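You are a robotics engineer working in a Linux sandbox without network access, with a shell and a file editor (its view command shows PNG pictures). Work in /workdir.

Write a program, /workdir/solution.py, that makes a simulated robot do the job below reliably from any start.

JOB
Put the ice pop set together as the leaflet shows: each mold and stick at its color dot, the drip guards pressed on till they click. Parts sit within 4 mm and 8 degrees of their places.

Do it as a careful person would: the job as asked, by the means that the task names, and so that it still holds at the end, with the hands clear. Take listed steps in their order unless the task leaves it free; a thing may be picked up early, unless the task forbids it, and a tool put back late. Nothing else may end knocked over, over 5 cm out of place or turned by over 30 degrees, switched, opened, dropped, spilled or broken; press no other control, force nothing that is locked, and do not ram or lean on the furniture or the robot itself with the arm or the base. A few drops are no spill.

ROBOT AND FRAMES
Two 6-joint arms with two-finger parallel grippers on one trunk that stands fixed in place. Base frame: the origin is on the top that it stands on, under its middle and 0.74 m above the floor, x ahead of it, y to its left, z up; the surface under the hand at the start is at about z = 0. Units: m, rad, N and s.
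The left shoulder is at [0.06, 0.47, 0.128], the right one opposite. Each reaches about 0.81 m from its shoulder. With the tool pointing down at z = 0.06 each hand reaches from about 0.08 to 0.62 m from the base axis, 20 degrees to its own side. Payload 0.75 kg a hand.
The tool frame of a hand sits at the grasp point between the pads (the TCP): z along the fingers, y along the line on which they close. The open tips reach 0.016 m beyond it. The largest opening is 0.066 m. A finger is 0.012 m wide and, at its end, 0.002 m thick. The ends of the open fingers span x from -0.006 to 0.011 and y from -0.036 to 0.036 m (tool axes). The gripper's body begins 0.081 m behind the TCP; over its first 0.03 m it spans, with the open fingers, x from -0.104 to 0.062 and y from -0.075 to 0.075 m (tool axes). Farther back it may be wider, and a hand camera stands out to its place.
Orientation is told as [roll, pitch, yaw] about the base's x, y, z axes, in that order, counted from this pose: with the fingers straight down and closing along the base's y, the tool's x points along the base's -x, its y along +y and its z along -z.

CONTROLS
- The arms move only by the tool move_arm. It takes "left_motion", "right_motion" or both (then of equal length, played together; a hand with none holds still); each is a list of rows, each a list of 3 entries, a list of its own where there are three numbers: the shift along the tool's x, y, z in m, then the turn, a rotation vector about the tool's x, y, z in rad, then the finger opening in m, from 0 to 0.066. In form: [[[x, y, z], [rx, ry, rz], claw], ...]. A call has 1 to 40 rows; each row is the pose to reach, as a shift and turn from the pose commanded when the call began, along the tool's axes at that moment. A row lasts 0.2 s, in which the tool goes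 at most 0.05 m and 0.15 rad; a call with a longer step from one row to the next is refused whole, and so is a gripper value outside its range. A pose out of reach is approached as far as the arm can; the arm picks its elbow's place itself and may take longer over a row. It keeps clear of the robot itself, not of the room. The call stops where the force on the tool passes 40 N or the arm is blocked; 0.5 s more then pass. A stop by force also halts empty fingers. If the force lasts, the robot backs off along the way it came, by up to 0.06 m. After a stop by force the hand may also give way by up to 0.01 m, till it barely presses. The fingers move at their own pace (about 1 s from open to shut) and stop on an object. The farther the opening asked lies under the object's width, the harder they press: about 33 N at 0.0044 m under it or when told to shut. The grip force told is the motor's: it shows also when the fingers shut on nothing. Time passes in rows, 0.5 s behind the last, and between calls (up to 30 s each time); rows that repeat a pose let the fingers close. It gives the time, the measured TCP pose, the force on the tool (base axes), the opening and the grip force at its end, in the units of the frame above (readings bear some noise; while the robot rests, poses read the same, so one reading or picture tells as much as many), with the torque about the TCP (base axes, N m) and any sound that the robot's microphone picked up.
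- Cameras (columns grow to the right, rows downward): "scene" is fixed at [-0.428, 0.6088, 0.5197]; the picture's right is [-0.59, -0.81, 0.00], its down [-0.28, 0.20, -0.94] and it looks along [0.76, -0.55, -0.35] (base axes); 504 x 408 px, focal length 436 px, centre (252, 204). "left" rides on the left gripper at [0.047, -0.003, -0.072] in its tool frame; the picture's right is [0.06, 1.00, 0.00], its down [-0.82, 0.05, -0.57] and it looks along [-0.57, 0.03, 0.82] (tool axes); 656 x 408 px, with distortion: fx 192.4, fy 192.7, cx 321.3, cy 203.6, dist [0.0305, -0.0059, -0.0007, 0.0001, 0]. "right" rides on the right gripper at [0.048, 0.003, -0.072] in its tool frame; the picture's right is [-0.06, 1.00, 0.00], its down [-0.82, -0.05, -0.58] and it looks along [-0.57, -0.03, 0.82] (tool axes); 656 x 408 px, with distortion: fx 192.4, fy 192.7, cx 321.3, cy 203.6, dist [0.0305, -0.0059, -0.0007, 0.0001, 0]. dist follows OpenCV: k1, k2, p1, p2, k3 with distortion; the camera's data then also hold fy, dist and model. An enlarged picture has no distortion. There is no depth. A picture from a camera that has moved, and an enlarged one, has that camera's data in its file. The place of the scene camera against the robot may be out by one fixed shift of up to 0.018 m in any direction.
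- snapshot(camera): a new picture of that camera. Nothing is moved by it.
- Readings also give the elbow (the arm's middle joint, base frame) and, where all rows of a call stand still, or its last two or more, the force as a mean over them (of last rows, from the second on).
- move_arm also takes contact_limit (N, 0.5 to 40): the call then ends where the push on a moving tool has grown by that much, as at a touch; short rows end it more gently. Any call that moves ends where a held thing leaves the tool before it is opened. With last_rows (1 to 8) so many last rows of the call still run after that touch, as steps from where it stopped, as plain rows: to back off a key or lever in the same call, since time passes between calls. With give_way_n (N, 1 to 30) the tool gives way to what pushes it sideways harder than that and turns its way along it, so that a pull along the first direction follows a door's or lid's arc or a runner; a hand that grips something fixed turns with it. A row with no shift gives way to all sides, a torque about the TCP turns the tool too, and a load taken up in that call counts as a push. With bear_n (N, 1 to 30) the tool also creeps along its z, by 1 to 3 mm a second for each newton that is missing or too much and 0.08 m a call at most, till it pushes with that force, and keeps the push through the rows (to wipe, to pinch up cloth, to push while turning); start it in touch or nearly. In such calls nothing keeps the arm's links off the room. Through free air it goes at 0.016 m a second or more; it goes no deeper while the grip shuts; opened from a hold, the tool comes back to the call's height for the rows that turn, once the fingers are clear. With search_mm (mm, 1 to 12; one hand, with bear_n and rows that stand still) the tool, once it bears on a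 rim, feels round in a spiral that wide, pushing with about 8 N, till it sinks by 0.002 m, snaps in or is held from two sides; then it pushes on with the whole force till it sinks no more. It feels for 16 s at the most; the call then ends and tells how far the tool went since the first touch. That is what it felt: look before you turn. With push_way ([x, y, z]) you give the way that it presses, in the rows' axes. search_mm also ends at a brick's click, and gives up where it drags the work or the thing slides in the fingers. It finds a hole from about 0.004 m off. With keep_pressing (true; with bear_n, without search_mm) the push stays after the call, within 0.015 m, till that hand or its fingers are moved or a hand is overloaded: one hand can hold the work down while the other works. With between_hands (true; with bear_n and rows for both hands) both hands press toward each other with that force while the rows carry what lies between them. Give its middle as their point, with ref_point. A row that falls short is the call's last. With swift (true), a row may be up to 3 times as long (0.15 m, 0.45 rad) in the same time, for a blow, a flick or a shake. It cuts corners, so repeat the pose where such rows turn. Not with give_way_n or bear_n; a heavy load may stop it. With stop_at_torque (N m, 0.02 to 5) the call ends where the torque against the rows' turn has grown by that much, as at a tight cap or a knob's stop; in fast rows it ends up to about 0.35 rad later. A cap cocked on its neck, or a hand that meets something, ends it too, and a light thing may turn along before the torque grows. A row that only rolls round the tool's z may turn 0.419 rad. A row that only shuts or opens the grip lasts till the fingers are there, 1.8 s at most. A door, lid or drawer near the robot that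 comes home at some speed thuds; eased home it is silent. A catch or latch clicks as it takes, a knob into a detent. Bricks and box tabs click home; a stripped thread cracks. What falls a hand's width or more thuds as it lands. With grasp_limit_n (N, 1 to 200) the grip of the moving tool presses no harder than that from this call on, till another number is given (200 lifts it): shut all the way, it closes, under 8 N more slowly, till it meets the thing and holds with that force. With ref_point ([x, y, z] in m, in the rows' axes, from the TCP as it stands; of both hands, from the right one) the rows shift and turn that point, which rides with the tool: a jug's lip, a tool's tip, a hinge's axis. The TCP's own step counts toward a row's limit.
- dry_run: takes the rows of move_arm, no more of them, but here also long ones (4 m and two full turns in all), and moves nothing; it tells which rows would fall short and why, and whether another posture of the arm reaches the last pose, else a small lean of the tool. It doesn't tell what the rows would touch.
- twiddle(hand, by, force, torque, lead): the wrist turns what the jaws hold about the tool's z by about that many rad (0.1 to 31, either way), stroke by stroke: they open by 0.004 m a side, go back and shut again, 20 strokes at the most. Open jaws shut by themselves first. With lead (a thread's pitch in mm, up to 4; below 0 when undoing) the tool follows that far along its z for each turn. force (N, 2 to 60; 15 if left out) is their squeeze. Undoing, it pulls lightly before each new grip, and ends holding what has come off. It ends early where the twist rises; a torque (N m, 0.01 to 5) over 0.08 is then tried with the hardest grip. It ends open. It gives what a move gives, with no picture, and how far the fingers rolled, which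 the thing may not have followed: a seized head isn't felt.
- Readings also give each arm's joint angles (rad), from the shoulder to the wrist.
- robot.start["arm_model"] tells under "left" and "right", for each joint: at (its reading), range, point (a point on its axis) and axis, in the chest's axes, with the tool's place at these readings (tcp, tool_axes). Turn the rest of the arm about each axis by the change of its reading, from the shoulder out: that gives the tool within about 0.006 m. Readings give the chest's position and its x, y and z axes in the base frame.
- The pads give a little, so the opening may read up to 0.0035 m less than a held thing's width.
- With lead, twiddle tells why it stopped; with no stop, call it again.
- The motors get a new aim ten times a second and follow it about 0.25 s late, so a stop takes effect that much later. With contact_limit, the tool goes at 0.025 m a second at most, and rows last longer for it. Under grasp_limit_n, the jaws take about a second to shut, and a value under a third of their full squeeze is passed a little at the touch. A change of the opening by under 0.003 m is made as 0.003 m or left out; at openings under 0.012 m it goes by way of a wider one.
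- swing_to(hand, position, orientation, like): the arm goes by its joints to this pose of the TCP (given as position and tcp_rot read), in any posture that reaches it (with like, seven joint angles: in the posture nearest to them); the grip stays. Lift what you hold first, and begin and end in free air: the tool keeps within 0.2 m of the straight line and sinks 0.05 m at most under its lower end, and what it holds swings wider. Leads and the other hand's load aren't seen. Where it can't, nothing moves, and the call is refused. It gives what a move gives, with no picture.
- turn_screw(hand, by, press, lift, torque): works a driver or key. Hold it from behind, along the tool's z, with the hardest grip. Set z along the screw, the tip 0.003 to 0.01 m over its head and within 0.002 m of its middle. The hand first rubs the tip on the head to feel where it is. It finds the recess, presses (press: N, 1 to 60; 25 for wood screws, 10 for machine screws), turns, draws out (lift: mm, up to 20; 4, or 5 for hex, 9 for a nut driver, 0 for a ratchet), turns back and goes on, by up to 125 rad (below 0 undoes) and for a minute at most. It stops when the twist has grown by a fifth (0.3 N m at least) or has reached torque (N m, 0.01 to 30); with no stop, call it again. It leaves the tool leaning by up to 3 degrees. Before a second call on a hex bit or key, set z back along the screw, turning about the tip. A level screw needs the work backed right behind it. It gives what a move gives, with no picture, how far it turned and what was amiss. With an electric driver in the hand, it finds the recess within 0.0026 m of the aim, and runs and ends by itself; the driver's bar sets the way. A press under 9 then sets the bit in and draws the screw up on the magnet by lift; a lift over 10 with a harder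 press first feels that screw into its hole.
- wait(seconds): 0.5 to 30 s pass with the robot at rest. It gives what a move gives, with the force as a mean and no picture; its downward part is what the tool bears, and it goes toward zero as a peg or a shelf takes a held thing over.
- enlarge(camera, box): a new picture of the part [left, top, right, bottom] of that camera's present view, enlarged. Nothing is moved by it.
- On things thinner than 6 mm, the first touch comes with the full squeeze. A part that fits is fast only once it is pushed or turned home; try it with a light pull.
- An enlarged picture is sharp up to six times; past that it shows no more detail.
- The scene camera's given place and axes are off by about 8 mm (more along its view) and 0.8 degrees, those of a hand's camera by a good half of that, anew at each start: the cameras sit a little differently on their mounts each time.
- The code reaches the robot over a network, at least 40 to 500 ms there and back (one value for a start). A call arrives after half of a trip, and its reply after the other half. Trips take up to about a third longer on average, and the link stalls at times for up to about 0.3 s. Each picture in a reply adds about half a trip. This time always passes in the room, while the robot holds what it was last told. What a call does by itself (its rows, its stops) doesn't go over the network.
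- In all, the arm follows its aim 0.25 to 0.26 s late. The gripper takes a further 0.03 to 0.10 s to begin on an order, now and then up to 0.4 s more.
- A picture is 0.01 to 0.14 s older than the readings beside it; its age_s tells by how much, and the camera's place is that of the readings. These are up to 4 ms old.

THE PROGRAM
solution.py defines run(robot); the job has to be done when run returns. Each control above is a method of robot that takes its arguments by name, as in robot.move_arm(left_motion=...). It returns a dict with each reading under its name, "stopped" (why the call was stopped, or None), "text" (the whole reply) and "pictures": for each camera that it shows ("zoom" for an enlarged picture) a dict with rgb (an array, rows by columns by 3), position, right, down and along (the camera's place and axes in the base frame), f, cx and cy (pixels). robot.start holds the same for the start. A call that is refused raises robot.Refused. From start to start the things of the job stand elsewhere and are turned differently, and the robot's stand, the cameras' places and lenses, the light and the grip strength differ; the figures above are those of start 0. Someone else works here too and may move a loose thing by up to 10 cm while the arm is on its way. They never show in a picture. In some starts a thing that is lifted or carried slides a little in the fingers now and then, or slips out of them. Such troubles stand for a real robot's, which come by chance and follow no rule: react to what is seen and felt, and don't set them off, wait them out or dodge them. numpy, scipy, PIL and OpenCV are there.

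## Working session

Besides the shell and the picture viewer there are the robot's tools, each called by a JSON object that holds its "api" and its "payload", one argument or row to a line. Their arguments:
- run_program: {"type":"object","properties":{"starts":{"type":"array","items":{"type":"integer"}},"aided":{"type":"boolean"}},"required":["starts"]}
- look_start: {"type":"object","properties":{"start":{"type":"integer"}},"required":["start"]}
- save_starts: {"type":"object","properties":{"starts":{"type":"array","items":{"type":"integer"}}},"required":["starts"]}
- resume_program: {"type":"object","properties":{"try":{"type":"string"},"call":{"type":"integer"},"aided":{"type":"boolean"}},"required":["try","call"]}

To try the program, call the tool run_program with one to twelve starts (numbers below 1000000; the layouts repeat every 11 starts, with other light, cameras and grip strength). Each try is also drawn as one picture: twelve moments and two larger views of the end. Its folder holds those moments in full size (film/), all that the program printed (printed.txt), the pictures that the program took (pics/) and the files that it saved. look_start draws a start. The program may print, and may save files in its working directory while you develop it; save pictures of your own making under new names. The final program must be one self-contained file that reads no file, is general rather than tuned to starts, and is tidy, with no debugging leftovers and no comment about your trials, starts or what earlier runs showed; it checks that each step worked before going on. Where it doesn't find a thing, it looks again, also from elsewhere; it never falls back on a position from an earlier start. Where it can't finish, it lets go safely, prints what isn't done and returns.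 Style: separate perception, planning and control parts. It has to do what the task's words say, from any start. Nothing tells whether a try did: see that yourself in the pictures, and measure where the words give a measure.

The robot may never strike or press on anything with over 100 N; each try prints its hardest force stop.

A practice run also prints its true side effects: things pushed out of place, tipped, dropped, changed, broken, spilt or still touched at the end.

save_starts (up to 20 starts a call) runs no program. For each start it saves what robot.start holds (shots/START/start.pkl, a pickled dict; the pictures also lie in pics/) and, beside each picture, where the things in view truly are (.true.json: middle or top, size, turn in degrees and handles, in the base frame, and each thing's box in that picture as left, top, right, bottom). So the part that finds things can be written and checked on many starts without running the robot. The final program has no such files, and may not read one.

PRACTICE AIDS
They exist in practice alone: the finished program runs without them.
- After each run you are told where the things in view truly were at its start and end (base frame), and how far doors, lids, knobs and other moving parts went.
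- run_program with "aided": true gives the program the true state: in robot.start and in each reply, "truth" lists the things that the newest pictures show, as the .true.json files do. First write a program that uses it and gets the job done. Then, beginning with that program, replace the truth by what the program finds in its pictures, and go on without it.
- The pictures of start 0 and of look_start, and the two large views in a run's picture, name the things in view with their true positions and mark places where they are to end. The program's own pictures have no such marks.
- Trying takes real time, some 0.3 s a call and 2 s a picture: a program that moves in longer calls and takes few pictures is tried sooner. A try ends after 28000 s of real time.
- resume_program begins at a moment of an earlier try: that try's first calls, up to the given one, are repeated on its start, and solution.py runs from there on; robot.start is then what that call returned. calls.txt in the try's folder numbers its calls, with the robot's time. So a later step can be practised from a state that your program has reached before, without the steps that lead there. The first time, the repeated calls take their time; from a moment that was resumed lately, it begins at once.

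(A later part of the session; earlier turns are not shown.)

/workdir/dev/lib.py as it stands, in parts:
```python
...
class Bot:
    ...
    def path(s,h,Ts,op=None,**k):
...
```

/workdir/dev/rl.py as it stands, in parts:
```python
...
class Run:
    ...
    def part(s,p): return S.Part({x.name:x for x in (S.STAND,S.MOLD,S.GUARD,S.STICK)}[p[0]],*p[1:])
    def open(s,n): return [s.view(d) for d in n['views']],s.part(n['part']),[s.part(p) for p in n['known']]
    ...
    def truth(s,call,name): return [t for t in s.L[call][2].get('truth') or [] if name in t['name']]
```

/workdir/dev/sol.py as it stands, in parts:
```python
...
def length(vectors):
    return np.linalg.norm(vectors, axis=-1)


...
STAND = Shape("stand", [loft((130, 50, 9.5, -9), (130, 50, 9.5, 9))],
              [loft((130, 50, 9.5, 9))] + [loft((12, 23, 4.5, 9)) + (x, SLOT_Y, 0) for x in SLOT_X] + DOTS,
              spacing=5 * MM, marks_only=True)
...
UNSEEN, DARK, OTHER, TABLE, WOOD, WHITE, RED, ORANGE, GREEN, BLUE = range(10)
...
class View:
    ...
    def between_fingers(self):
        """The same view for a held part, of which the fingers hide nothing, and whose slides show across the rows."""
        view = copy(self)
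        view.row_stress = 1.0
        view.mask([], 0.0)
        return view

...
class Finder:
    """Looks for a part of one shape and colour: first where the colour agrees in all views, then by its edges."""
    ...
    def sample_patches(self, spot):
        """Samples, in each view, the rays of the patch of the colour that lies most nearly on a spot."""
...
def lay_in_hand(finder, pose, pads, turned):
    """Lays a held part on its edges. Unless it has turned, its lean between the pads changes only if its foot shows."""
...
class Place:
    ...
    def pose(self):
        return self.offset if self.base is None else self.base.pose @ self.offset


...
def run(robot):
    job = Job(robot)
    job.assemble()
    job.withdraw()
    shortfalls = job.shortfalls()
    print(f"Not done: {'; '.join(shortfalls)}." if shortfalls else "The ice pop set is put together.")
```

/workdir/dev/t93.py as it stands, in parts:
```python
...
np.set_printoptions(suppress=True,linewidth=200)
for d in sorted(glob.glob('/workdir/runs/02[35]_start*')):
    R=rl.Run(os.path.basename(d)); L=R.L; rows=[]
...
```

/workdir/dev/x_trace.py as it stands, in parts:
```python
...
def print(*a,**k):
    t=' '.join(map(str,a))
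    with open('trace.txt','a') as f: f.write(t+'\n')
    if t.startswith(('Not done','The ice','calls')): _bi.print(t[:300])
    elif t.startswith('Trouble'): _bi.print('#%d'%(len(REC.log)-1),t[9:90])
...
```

```bash
cd /workdir/dev; cat > t95.py <<'E'
import sys,glob,os,rl,sol as S,numpy as np,pickle,collections
from sol import *
from multiprocessing import Pool
np.set_printoptions(suppress=True,linewidth=200)
def one(d):
    R=rl.Run(os.path.basename(d)); out=[]
    es=[n['pose'][:3,3]-R.truth(n['call'],'stand')[0]['centre'] for n in R.notes if n['kind']=='refit' and n['part'][0]=='stand' and R.truth(n['call'],'stand')][:30]
    if len(es)<4: return out
    off=np.median(es,0)
    for n in R.notes:
        if n['kind']!='hand' or not any(k[0]=='stand' for k in n['known']): continue
        ts=R.truth(n['call'],n['part'][0]); 
        if not ts: continue
        (v,),part,known=R.open(n)
        if abs(np.linalg.det([k for k in known if k.shape is STAND][0].pose)-1)>3e-3: continue
        t=min(ts,key=lambda t:length(part.pose[:3,3]-t['centre']))
        f=Finder(part.shape,part.colour,[v.between_fingers()],known)
        if part.colour!=WHITE: f.sample_patches(n['pads'][:3,3])
        b=lay_in_hand(f,part.pose,n['pads'],False)
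        err=lambda p:length(p[:3,3]-t['centre']-off)*1e3
        out.append((part.shape.name[:5],R.run[2:].replace('_start','_'),n['call'],b.quality,b.filled,b.covered,err(part.pose),err(b.pose),err(n['pose']),n['q']))
    return out
rows=sum(Pool(2).map(one,sorted(glob.glob('/workdir/runs/02[35]_start*'))),[])
for name in('mold','drip ','stick'):
    rs=[r for r in rows if r[0]==name]; a=np.array([r[3:] for r in rs])
    print(name,len(rs),'q',np.percentile(a[:,0],[0,3,10,50]).round(2),'filled',np.percentile(a[:,1],[0,3,10,50]).round(2),'cov',np.percentile(a[:,2],[0,3,10,50]).round(2),'err p50,p90 prior/local/final',np.percentile(a[:,3:6],[50,90],axis=0).T.round(1).tolist())
    for r in rs:
        if r[3]<.66 or r[4]<.55 or max(r[6:9])>4.5: print('   %s #%d q%.2f f%.2f c%.2f prior %.1f local %.1f final %.1f (q%.2f)'%r[1:])
E
python t95.py
```

```text
mold 144 q [0.75 0.79 0.83 0.89] filled [0.42 0.72 0.84 0.95] cov [0.84 0.9  0.98 1.  ] err p50,p90 prior/local/final [[1.1, 4.2], [1.1, 3.5], [1.2, 4.0]]
   3_10 #247 q0.82 f0.89 c0.84 prior 10.1 local 9.9 final 9.3 (q0.84)
   3_11 #219 q0.86 f0.93 c0.99 prior 4.4 local 4.9 final 3.9 (q0.85)
   3_15 #301 q0.94 f0.44 c1.00 prior 3.5 local 3.5 final 5.9 (q0.94)
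   3_15 #398 q0.87 f0.79 c0.99 prior 6.2 local 6.2 final 7.0 (q0.82)
   3_15 #411 q0.87 f0.79 c0.99 prior 7.6 local 7.4 final 9.0 (q0.84)
   3_15 #492 q0.82 f0.96 c0.89 prior 6.6 local 6.7 final 4.4 (q0.90)
   3_15 #569 q0.85 f0.96 c0.85 prior 6.4 local 4.7 final 2.1 (q0.83)
   3_8 #250 q0.92 f0.42 c0.97 prior 2.1 local 2.4 final 3.0 (q0.89)
   3_8 #328 q0.89 f0.49 c1.00 prior 8.8 local 8.4 final 8.0 (q0.88)
   3_9 #306 q0.92 f0.75 c1.00 prior 4.5 local 4.3 final 7.0 (q0.82)
   3_9 #402 q0.94 f0.99 c1.00 prior 6.6 local 5.7 final 6.7 (q0.89)
   3_9 #426 q0.91 f0.95 c1.00 prior 7.4 local 6.7 final 6.4 (q0.91)
   3_9 #451 q0.86 f0.93 c1.00 prior 4.9 local 5.4 final 5.3 (q0.91)
   5_10 #165 q0.86 f0.95 c0.98 prior 10.7 local 10.6 final 10.6 (q0.86)
   5_14 #702 q0.75 f0.82 c0.99 prior 4.8 local 2.4 final 2.4 (q0.75)
   5_19 #222 q0.83 f0.93 c1.00 prior 5.3 local 5.7 final 5.7 (q0.83)
drip  76 q [0.79 0.83 0.86 0.92] filled [0.25 0.69 0.74 0.92] cov [1. 1. 1. 1.] err p50,p90 prior/local/final [[0.7, 1.3], [0.7, 1.3], [0.7, 1.3]]
   3_8 #592 q0.90 f0.25 c1.00 prior 0.9 local 0.6 final 0.7 (q0.90)
stick 72 q [0.67 0.72 0.83 0.89] filled [0.57 0.63 0.75 0.9 ] cov [0.32 0.89 0.93 0.98] err p50,p90 prior/local/final [[1.6, 6.0], [1.4, 4.5], [1.4, 5.6]]
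   3_10 #427 q0.83 f0.65 c0.94 prior 8.3 local 6.1 final 6.2 (q0.85)
   3_11 #470 q0.77 f0.93 c0.94 prior 10.9 local 8.3 final 9.4 (q0.74)
   3_11 #520 q0.82 f0.98 c0.91 prior 7.9 local 7.5 final 5.7 (q0.82)
   3_11 #535 q0.84 f0.98 c0.96 prior 7.6 local 6.4 final 6.8 (q0.81)
   3_11 #557 q0.92 f0.94 c0.97 prior 4.5 local 3.3 final 3.4 (q0.87)
   3_11 #580 q0.90 f0.84 c0.98 prior 8.1 local 5.3 final 6.0 (q0.87)
   3_11 #595 q0.91 f0.82 c0.90 prior 7.6 local 5.0 final 6.4 (q0.87)
   3_14 #1257 q0.80 f0.78 c0.95 prior 5.4 local 4.0 final 3.8 (q0.85)
   3_14 #1315 q0.85 f0.83 c0.92 prior 6.1 local 5.5 final 5.4 (q0.84)
   5_14 #411 q0.71 f0.60 c0.94 prior 3.4 local 3.6 final 9.7 (q0.84)
   5_14 #429 q0.67 f0.57 c0.96 prior 3.3 local 3.5 final 8.8 (q0.81)
   5_18 #371 q0.85 f0.97 c0.96 prior 6.1 local 4.6 final 2.2 (q0.93)
```

```bash
cd /workdir/dev; grep -E "orange mold|plan" ../runs/025_start6/trace.txt | cut -c1-130 | tail -12; cat state.py; cat t75.py | head -30
```

```text
 195 #76 identify orange mold at 51 40 44: 46 47 23 tilt 89 q0.79 f0.66 a0.53 c0.92 n200 views 2 (5.6s)
 202 #78 identify orange mold at 51 40 44: 46 48 24 tilt 89 q0.76 f0.74 a0.62 c0.92 n274 views 3 (3.5s)
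 210 #80 identify orange mold at 36 60 44: 43 50 32 tilt 100 q0.70 f0.82 a0.73 c0.94 n282 views 4 (12.2s)
 298 #103 plan blue mold slot 3 left w50 grasp-tilt 30 cost 1.8  
 359 #128 plan green mold slot 2 left w50 grasp-tilt 52 cost 3.8  (3.5s)
 402 #151 plan red mold slot 0 left w50 grasp-tilt 90 cost 5.3 via 180 60 12 (2.2s)
 444 #172 plan red mold slot 0 left w50 grasp-tilt 30 cost 2.7  
"""state.py RUN call...: replays a real run with the code it ran and stores the job's state right after those calls were digested; load(run,call) rebuilds it with the present code"""
import sys,pickle,numpy as np,io,contextlib,types,cv2
import replay,rl
def pack(job,M):
    sc=job.scene; P=lambda p:(p.shape.name,p.colour,p.pose,p.slot); g=dict(vars(sc.ground)); g['boards']=[(b.pose,b.half,b.radius) for b in g['boards']]; t=job.arms.carried
    V=lambda v:dict(side=v.calibration.side,joints=v.joints,opening=v.opening,rgb=cv2.imencode('.png',v.rgb)[1],f=v.focal,c=v.centre)
    return dict(parts=list(map(P,sc.parts)),first=list(map(P,sc.first_seen)),ground=g,dots=sc.dots,homes=job.planner.homes,readings={k:v for k,v in job.arms.by_side['left'].link.readings.items() if k!='pictures'},
        cal={a.side:(a.calibration.mount,a.calibration.errors,a.calibration.palette.table,a.calibration.palette.white) for a in job.arms},
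        carried=t and (P(t.part),t.slot,t.side,t.width,t.grasp),views=list(map(V,job.scout.views)),map_views=list(map(V,job.scout.map_views)),samples={k:V(v) for k,v in job.scout.samples.items()})
def load(run,call):
    import sol as S
    d=pickle.load(open(f'out/state_{run}_{call}.pkl','rb')); L=rl.load(run); rob=types.SimpleNamespace(start=L[0][2]); job=S.Job(rob); sc=job.scene
    P=lambda p:S.Part({x.name:x for x in (S.STAND,S.MOLD,S.GUARD,S.STICK)}[p[0]],*p[1:])
    sc.parts,sc.first_seen,sc.dots=list(map(P,d['parts'])),list(map(P,d['first'])),d['dots']; sc.ground=S.Ground.__new__(S.Ground); vars(sc.ground).update(d['ground']); sc.ground.boards=[S.Block(*b) for b in d['ground']['boards']]
    job.planner.homes.update(d['homes']); job.arms.by_side['left'].link.readings=d['readings']
    for a in job.arms: m,e,t,w=d['cal'][a.side]; a.calibration.adopt(e); a.calibration.palette.table,a.calibration.palette.white=t,w
    if d['carried']: p,*r=d['carried']; job.arms.carried=S.Transfer(P(p),*r,None,0)
    V=lambda v:S.View(dict(rgb=cv2.imdecode(v['rgb'],1),f=v['f'],cx=v['c'][0]+.5,cy=v['c'][1]+.5),job.arms.by_side[v['side']].calibration,v['joints'],v['opening'])
    job.scout.views,job.scout.map_views,job.scout.samples=list(map(V,d['views'])),list(map(V,d['map_views'])),{k:V(v) for k,v in d['samples'].items()}
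    return job
if __name__=='__main__':
    run=sys.argv[1]; calls=sorted(map(int,sys.argv[2:])); M=replay.module(run); box=[]
    class R(replay.Replay):
        def __getattr__(s,name):
            f=replay.Replay.__getattr__(s,name)
            def call(**k):
                if s.i in calls: pickle.dump(pack(box[0],M),open(f'out/state_{run}_{s.i}.pkl','wb')); print('saved',s.i,file=sys.stderr)
                return f(**k)
            return call
    rob=R(run,calls[-1]); box.append(M.Job(rob))
    try:
        with contextlib.redirect_stdout(io.StringIO()): box[0].assemble(); box[0].withdraw(); rob.i=len(rob.L)
    except replay.End: pass
import state,rl,numpy as np,sys,time,sol as S
from sol import *
for call,strip in((121,1),(121,0),(247,0)):
    j=state.load('023_start6',call); j.arms.carried=None
    if strip: j.scene.parts=[p for p in j.scene.parts if p.slot is None]
    p=[p for p in j.scene.parts if p.shape is MOLD and p.colour==ORANGE][0]; poses,draws=hooks(); T=p.pose@poses
    t0=time.time(); r=j.planner.draw_out(p); print(call,strip,r and r[0],time.time()-t0)
    for side in SIDES:
        ar=j.planner.surroundings(side,p); q=ar.calibration.joints(T); drawn=place_points(T@draws@draws@invert(T)@p.pose,MOLD.filling); fr=ar.block_gaps(drawn,0.,ar.blocks)
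        for i in np.flatnonzero((joint_room(q)>.0)&(T[:,2,2]<-.3)&(fr>-.01)): print('  ',side,i,'tilt %.0f'%np.degrees(np.arccos(-T[i,2,2])),'cam z %.1f'%T[i,2,0],(T[i,:3,3]*1000).round(),'room %.2f'%joint_room(q[i]),'gap %.1f free %.1f'%(1000*ar.clearance(q[i],OPEN_HAND),1000*fr[i]),'read-true',((tool_pose(side,q[i])-T[i])[:3,3]*1000).round())
```

```bash
cd /workdir; wc -l src/*.py
```

```text
   126 src/a_geometry.py
   107 src/b_robot.py
   191 src/c_parts.py
   497 src/d_perception.py
    72 src/e_calibration.py
   169 src/e_scene.py
   399 src/f_planning.py
   244 src/h_control.py
   466 src/j_job.py
  2271 total
```

```bash
cd /workdir; cat src/c_parts.py src/e_scene.py
```

```text
# ---------------------------------------------------------------------------------------------------------------------
# Models: the parts. Each has its origin in its middle, z up as it finally stands, x across its thin side.
# ---------------------------------------------------------------------------------------------------------------------

CONTOUR, CREASE, MARK = 0, 1, 2


def loft(*outlines):
    """The corners of a convex piece from outlines given in millimetres."""
    return MM * np.vstack([rounded_outline(*outline) for outline in outlines])


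def edge_samples(start, end, first, second, kind, spacing):
    """Rows of point, direction, the normals of the faces on either side, kind and length, along one edge."""
    count = max(1, round(length(end - start) / spacing))
    return [[*(start + (index + 0.5) / count * (end - start)), *unit(end - start), *first, *second, kind,
             length(end - start) / count] for index in range(count)]


class Shape:
    """A part as convex pieces, with flat outlines (marks) on top or below, some seen through a rim (window)."""

    def __init__(self, name, pieces, marks=(), window=None, spacing=2.5 * MM, marks_only=False):
        self.name, self.window = name, window
        self.corners, self.planes, self.main_planes, rows = np.vstack(pieces), [], [], []
        self.half = np.abs(self.corners).max(0)
        self.pieces = pieces
        for corners in pieces:
            hull = ConvexHull(corners)
            self.planes.append(np.unique(hull.equations.round(7), axis=0))
            normals = np.vstack([np.eye(3), -np.eye(3)])
            if np.ptp(corners[:, Z]) > 0.08:
                normals = hull.equations[np.argmax(normals @ hull.equations[:, :3].T, 1), :3]
            self.main_planes.append(np.float32(np.column_stack([normals, -(normals @ corners.T).max(1)])))
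            for facet, corner in itertools.product(range(len(hull.simplices)), range(3)):
                other = hull.neighbors[facet, corner]
                first, second = hull.equations[facet, :3], hull.equations[other, :3]
                if other > facet and first @ second < 0.99999 and not marks_only:
                    start, end = corners[np.delete(hull.simplices[facet], corner)]
                    rows += edge_samples(start, end, first, second, CREASE if first @ second < 0.3 else CONTOUR, spacing)
        for corners in marks:
            facing = (0, 0, np.sign(corners[0, Z]))
            for start, end in zip(corners, np.roll(corners, -1, 0)):
                if length(end - start) > 1e-6:
                    rows += edge_samples(start, end, facing, facing, MARK, spacing)
        rows = np.array(rows)
        self.points, self.directions, self.first, self.second = np.split(rows[:, :12], 4, 1)
        self.kinds, self.lengths = rows[:, 12], rows[:, 13]
        self.filling = self.samples(48)
        self.boxes = [np.column_stack([corners.min(0), corners.max(0)]) for corners in pieces]

    def samples(self, count, margin=1.0 * MM):
        """Points that fill the part, evenly up to its corners."""
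        points = np.random.default_rng(0).uniform(-1, 1, (6000, 3)) * self.half
        points = points[np.any([(points @ planes[:, :3].T + planes[:, 3]).max(1) < -margin for planes in self.planes], 0)]
        chosen, gaps = [], length(points)
        for _ in range(count):
            chosen.append(points[np.argmax(gaps)])
            gaps = np.minimum(gaps if len(chosen) > 1 else np.inf, length(points - chosen[-1]))
        return np.array(chosen)

    def resting(self, rotation):
        """The pose with this rotation in which the part touches the table."""
        return shift(z=-place_points(rotation, self.corners)[..., Z].min(-1)) @ rotation

    def settled(self, pose):
        """The pose turned onto a face on which the part can rest, if it is within some degrees of that; else None."""
        ups = -self.main_planes[0][:, :3].astype(float)
        up = pose[:3, :3] @ ups[np.argmax(ups @ pose[Z, :3])]
        if up[Z] < np.cos(5 * DEG):
            return None
        return make_pose(Rotation.align_vectors([[0, 0, 1]], [up])[0].as_matrix() @ pose[:3, :3], pose[:3, 3])

    def hides(self, eye, points):
        """Which points (in the part's frame) lie behind the part as seen from the eye."""
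        hidden = np.zeros(len(points), bool)
        for planes in self.planes:
            at_eye, at_points = planes[:, :3] @ eye + planes[:, 3] + 2e-4, points @ planes[:, :3].T + planes[:, 3] + 2e-4
            with np.errstate(divide="ignore", invalid="ignore"):
                crossing = at_eye / (at_eye - at_points)
            enters = np.where(at_eye > 0, np.where(at_points < 0, crossing, 2), 0).max(1)
            leaves = np.where((at_eye <= 0) & (at_points > 0), crossing, 1).min(1)
            hidden |= enters < leaves
        return hidden

    def met_by(self, eyes, rays):
        """For each eye and its row of rays (in the part's frame): which meet the part, taken with sharp corners."""
        met = False
        for planes in self.main_planes:
            slopes = np.float32(rays) @ planes[:, :3].T + np.float32(1e-9)
            crossing = -np.float32(eyes @ planes[:, :3].T + planes[:, 3])[:, None] / slopes
            met = met | (np.where(slopes < 0, crossing, 0).max(-1) < np.where(slopes > 0, crossing, np.inf).min(-1))
        return met

    def edges_seen(self, eye):
        """The indices of the edge samples that show from the eye, and which of them lie on the outline."""
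        rays = unit(eye - self.points)
        first, second = (self.first * rays).sum(1), (self.second * rays).sum(1)
        mark = self.kinds == MARK
        outline = ~mark & (first * second < 0)
        seen = outline | ((self.kinds == CREASE) & (first > 0.15) & (second > 0.15))
        seen[seen] = ~self.hides(eye, self.points[seen])
        through = first > 0.15
        if self.window is not None:
            depth = (self.half[Z] - np.abs(self.points[:, Z])) / np.maximum(first, 0.15)
            through &= (depth < 1e-4) | (np.abs(self.points + rays * depth[:, None])[:, :2] < self.window).all(1)
        indices = np.flatnonzero(seen | (mark & through))
        return indices, outline[indices]


SLOT_PITCH, SLOT_Y, DOT_Y = 0.062, 0.008, -0.034
SLOT_X = (np.arange(4) - 1.5) * SLOT_PITCH
DOTS = [loft((7.8, 7.8, 7.8, 9.3)) + (x, DOT_Y, 0) for x in SLOT_X]
STAND = Shape("stand", [loft((130, 50, 9.5, -9), (130, 50, 9.5, 9))],
              [loft((130, 50, 9.5, 9))] + [loft((12, 23, 4.5, 9)) + (x, SLOT_Y, 0) for x in SLOT_X] + DOTS,
              spacing=5 * MM, marks_only=True)
MOLD = Shape("mold", [loft((9.7, 21.4, 2.5, -44.3), (14, 25, 5.3, 44.5))], [loft((12, 23, 3.5, 44.5))])
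GUARD = Shape("drip guard", [loft((18, 29, 5.8, -1.5), (18, 29, 5.8, 9)), loft((10.7, 21.9, 2.4, -9), (10.7, 21.9, 2.4, -1))],
              [loft((15.6, 26.6, 4.4, 9)), loft((15.4, 26.5, 4.4, 1.6)), loft((2.7, 7.2, 0.5, 1.2)), loft((2.7, 7.2, 0.5, -9))],
              window=(15.6 * MM, 26.6 * MM))
STICK = Shape("stick", [(loft((21.8, 10.8, 3.5, -5), (21.8, 10.8, 3.5, 5)) + (34.1 * MM, 0, 0))[:, ::-1],
                        MM * np.array([(x, y * side, z) for x in (-1.5, 1.5) for side in (-1, 1)
                                       for y, z in ((3, -56), (5.7, -48), (5.7, 13))])])

STICK.lengths[np.abs(STICK.directions[:, X]) > 0.99] *= 3  # its short edges tell the most about its place and lean

# The ways in which each part can lie: a turn about one of its axes, in degrees.
RESTS = {STAND: [(X, 0)],
         MOLD: [(X, 0), (X, 180)] + [(axis, angle) for axis in (X, Y) for angle in (70, 88, 106)],
         GUARD: [(X, 0), (X, 180)] + [(axis, angle) for axis in (X, Y) for angle in (25, 55, 90, 155)],
         STICK: [(X, 0), (X, 90), (Y, 70), (Y, 90), (Y, 110)]}
BOARD_TOP = 0.008
MOLD_BOARD_HALF, STICK_BOARD_HALF = np.array([0.085, 0.105]), np.array([0.1, 0.12])
MOLD_HOLDERS = [shift(x, y, 0.012) for x in (-0.042, 0.042) for y in (-0.052, 0.052)]
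MOLD_HOLDER_HALF, STICK_HOLDER_HALF = (0.02, 0.031, 0.012), (0.014, 0.014, 0.022)


@dataclass
class Step:
    """How one kind of part goes onto what comes before it (its base), and how it is handled."""
    base: Shape
    seat: float  # height of its middle over that of its base
    depth: float  # how far it sinks into its base
    leeway: tuple  # how far off its foot may be, across and along, and still go in
    lift: float  # how far it has to rise to come free of a holder
    grips: tuple  # heights at which it can be gripped, the best first
    asides: tuple  # how far off its axis it can be gripped, as a share of the way to its edge
    leans: tuple  # how far the hand may lean against it, in degrees; above zero it points to the camera's side
    good_leans: tuple  # the range of leans in which the camera shows it well, and the drawback of the others
    setbacks: tuple  # how far the pads may stay short of its middle
    wide_cost: float  # drawback of a grip across its wide side
    lookout: tuple  # how far aside of and above its entry it is held to see the base
    drops: tuple  # how far over its seat it may be let go
    rests: tuple  # the ways in which it may be put down for a new grip


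ANY_LEAN = (0, 180) + tuple(sign * lean for lean in (15, 30, 42, 52, 65, 90, 135) for sign in (-1, 1))
STEPS = {MOLD: Step(STAND, seat=0.0395, depth=0.014, leeway=(0.002, 0.0018), lift=0.04, grips=(0.028, 0.01), asides=(0,),
                    leans=ANY_LEAN, good_leans=(-35, 5, 0.75), setbacks=(0, 0.004, 0.008), wide_cost=0.4,
                    lookout=(0.02, 0.035), drops=(0,), rests=((X, 0), (Y, 87.2), (X, 87.7))),
         GUARD: Step(MOLD, seat=0.0475, depth=0.007, leeway=(0.0014, 0.0014), lift=0.03, grips=(0.004,), asides=(0, -0.45, 0.45),
                     leans=ANY_LEAN, good_leans=(-5, 185, 0.15), setbacks=(0, 0.003, 0.006, 0.0085, 0.011), wide_cost=1.0,
                     lookout=(0.03, 0.035), drops=(0,), rests=((X, 0), (Y, 90), (X, 90))),
         STICK: Step(GUARD, seat=-0.011, depth=0.068, leeway=(0.001, 0.0025), lift=0.05, grips=(0.038,), asides=(0,),
                     leans=(12, 20, 30, -53, -58), good_leans=(0, 35, 0.25), setbacks=(0, 0.004, 0.008, 0.011), wide_cost=0.8,
                     lookout=(0.007, 0.022), drops=(0, 0.02, 0.035), rests=((X, 90), (Y, 90)))}
TRAY_FLOOR = 1.4 * MM


def seat_on_base(shape, slot):
    return shift(*((SLOT_X[slot], SLOT_Y) if shape is MOLD else (0, 0)), STEPS[shape].seat)


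@dataclass(eq=False)
class Part:
    shape: Shape
    colour: int
    pose: np.ndarray
    slot: int = None  # at which slot it is seated

    @property
    def fixed(self):
        return self.shape is STAND or self.slot is not None

    def blocks(self):
        return [Block(self.pose @ shift(*box.mean(1)), np.ptp(box, axis=1) / 2, 1.5 * MM) for box in self.shape.boxes]

    def spheres(self):
        """Spheres (x, y, z, radius) that cover the part."""
        points = place_points(self.pose, np.vstack([box_surface(box, 0.015) for box in self.shape.boxes]))
        return np.column_stack([points, np.full(len(points), 2 * MM)])
CELL = 0.005
CELLS = np.stack(np.meshgrid(np.arange(-0.5, 0.9, CELL), np.arange(-0.9, 0.9, CELL), 0.0, indexing="ij"), -1)[:, :, 0]
FARTHEST = 0.6
TALLEST = 0.27


def without_specks(mask, size):
    """The part of a mask of cells that a disc of this size can sweep."""
    disc = cv2.getStructuringElement(cv2.MORPH_ELLIPSE, (round(size / CELL) | 1,) * 2)
    return cv2.morphologyEx(mask.astype(np.uint8), cv2.MORPH_OPEN, disc) > 0


def signed_distance(mask):
    return CELL * (ndimage.distance_transform_edt(~mask) - ndimage.distance_transform_edt(mask))


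def large_patches(mask, area):
    patches, count = ndimage.label(mask)
    return [patches == index for index in 1 + np.flatnonzero(np.bincount(patches.ravel())[1:] * CELL ** 2 > area)]


def cells_under(blocks, margin):
    under = np.zeros(CELLS.shape[:2], bool)
    for block in blocks:
        near = length(CELLS[..., :2] - block.pose[:2, 3]) < length(block.half) + margin
        under[near] |= block.distance(CELLS[near] + (0, 0, block.pose[Z, 3])) < margin
    return under


def cells_shown(view, cells):
    return view.locate(cells)[2] & (length(cells - view.camera[:3, 3]) < FARTHEST)


class Ground:
    """A map of the table: how far it reaches, where it is bare, where boards lie and where something tall may stand."""

    def __init__(self, views, parts):
        labels = np.array([labels_at(view, unexplained(view, parts), CELLS) * cells_shown(view, CELLS) for view in views])
        seen, table, wood = (labels > DARK).sum(0), (labels == TABLE).sum(0), (labels == WOOD).sum(0)
        feet = cells_under([block for block in FIXED_BLOCKS if block.pose[Z, 3] < 0.05], 0.0)
        surely = np.any([feet] + large_patches(without_specks(table > 0.6 * seen, 0.03), 0.015), 0)
        top, whole = np.zeros((2, *feet.shape), np.uint8)
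        outline = cv2.convexHull(np.argwhere(surely.T).astype(np.int32))
        cv2.fillConvexPoly(top, outline, 1)
        cv2.fillConvexPoly(whole, cv2.boxPoints(cv2.minAreaRect(outline)).round().astype(np.int32), 1)
        self.inward = -signed_distance(top > 0)
        bare, wooden = (table > 0.3 * seen) & (self.inward > 0), (wood > 0.3 * seen) & (self.inward > 0)
        self.boards = [block for patch in large_patches(without_specks(wooden, 0.01), 0.012) for block in self.board(patch)]
        known = bare | wooden | cells_under([block for part in parts for block in part.blocks()] + self.boards, 0.008)
        self.bare = signed_distance(~bare | cells_under(self.boards, 0.0) | feet)
        self.tall = signed_distance(without_specks(~known & (whole > 0) & (signed_distance(feet) > 0.03), 0.035)) - 0.01
        self.open = ~without_specks(~known, 0.13) & (self.inward > 0) & ~feet
        bulky = np.any([feet] + large_patches(without_specks(~known & (self.inward > 0), 0.05), 0.03), 0)
        self.roomy = self.open & (signed_distance(bulky) > 0.015) & (self.inward > 0.025)

    @staticmethod
    def board(patch):
        """The blocks of the board that a wooden patch of cells shows."""
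        centre, size, angle = cv2.minAreaRect(CELLS[patch][:, :2].astype(np.float32))
        pose, half = shift(*centre) @ turn(Z, (angle + 90 * (size[X] > size[Y])) * DEG), np.sort(size) / 2
        holders = MOLD_HOLDERS if length(half - MOLD_BOARD_HALF) < min(0.02, length(half - STICK_BOARD_HALF)) else []
        return [Block(pose, (*half, BOARD_TOP), 0.01)] + [Block(pose @ holder, MOLD_HOLDER_HALF) for holder in holders]

    def gaps(self, points):
        """How far the points are from anything tall and from walls, which may stand a little beyond the table."""
        index = np.clip(((points[..., :2] - CELLS[0, 0, :2]) / CELL + 0.5).astype(int), 0, np.array(CELLS.shape[:2]) - 1)
        row, column = index[..., 0], index[..., 1]
        return np.minimum(self.inward[row, column] + 0.07, np.maximum(self.tall[row, column], points[..., Z] - TALLEST))


class Scene:
    """What is known of the table and of the parts on it."""

    def __init__(self):
        self.parts, self.dots, self.clicked = [], (), set()
        self.ground, self.first_seen, self.riders = None, [], []

    @property
    def stand(self):
        return next((part for part in self.parts if part.shape is STAND), None)

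    def others(self, *parts):
        return [part for part in self.parts if part not in parts]

    def blocks(self, *without):
        """The obstacles on the table; a stick that was first seen upright stands in a holder."""
        holders = [Block(shift(*part.pose[:2, 3], STICK_HOLDER_HALF[Z]) @ turn(Z, heading_of(part.pose)), STICK_HOLDER_HALF)
                   for part in self.first_seen if in_holder(part.shape, part.pose)]
        return self.ground.boards + holders + [block for part in self.others(*without) for block in part.blocks()]

    def colour(self, shape, slot):
        return WHITE if shape is GUARD else self.dots[slot]

    def missing(self, shape):
        """The colours of the parts of this shape whose place is not known."""
        colours = [self.colour(shape, slot) for slot in range(len(self.dots))]
        for part in self.parts:
            if part.shape is shape:
                colours.remove(part.colour)
        return colours

    def seated(self, shape, slot):
        """The part of this shape that sits at a slot, if any does."""
        return next((part for part in self.parts if part.shape is shape and (part.slot == slot or shape is STAND)), None)

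    def seat(self, shape, slot):
        """The pose that a part is to have at a slot, or None while its base is not there."""
        base = self.seated(STEPS[shape].base, slot)
        return None if base is None else base.pose @ seat_on_base(shape, slot)

    def open_seats(self, shape):
        """For each slot that is ready for a part of this shape: the pose that it is to have."""
        return {slot: self.seat(shape, slot) for slot in range(len(self.dots))
                if self.seated(STEPS[shape].base, slot) and not self.seated(shape, slot)}

    def borne_by(self, base):
        """The seated parts that rest on a part, directly or not."""
        above = list(STEPS)[[STAND, *STEPS].index(base.shape):]
        return [part for part in self.parts
                if part.slot is not None and part.shape in above and (part.slot == base.slot or base.shape is STAND)]

    def move(self, part, pose):
        """Takes in a new pose of a part. What is fixed stays level, and what it bears moves along."""
        change = (levelled(pose, part.pose[Z, 3]) if part.fixed else pose) @ invert(part.pose)
        for moved in [part] + self.borne_by(part):
            moved.pose = change @ moved.pose

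    def forget(self, part):
        borne = self.borne_by(part)
        if part.shape is STAND:
            self.riders = [replace(rider, pose=invert(part.pose) @ rider.pose) for rider in borne]
        self.parts = self.others(part, *borne)

    def add(self, part):
        """Takes in a part; if it is where it belongs, it counts as seated from now on."""
        part.slot = None
        if part.shape is STAND:
            part.pose = levelled(part.pose, STAND.half[Z])
            self.parts += [replace(rider, pose=part.pose @ rider.pose) for rider in self.riders]
        else:
            for slot, seat in self.open_seats(part.shape).items():
                if part.colour == self.colour(part.shape, slot) and sits(part.pose, seat, 4 * MM, 6 * DEG):
                    part.slot, part.pose = slot, levelled(part.pose, seat[Z, 3])
        self.parts.append(part)

    def supports(self, shape, near=(0, 0), within=np.inf):
        """The points on which a part of this shape may rest."""
        points = [CELLS[self.ground.roomy if shape is GUARD else self.ground.open]]
        if shape is not STAND:
            points += [CELLS[cells_under([block], 0.0) & self.ground.open] + (0, 0, block.pose[Z, 3] + block.half[Z])
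                       for block in self.blocks() if block.pose[Z, Z] > 0.99]
            points += [seat[:3, 3] + rounded_outline(0.001, 0.001, 0.001, -shape.half[Z]) for seat in self.open_seats(shape).values()]
        points = np.vstack(points)
        return points[length(points[:, :2] - near[:2]) < within]

    def free_spots(self, near, count):
        """Bare places with room round them, the nearest first."""
        spots = CELLS[(self.ground.bare > 0.045) & ~cells_under(self.blocks(), 0.055)]
        spots, chosen = spots[np.argsort(length(spots - near))], []
        while len(spots) and len(chosen) < count:
            chosen.append(spots[0])
            spots = spots[length(spots - spots[0]) > 0.06]
        return np.reshape(chosen, (-1, 3))


def sits(pose, seat, distance, angle):
    """Whether a part is this near to a pose, either way round."""
    distances, angles = apart(pose, seat @ turn(Z, np.array([0, np.pi])))
    return distances[0] < distance and angles.min() < angle
```

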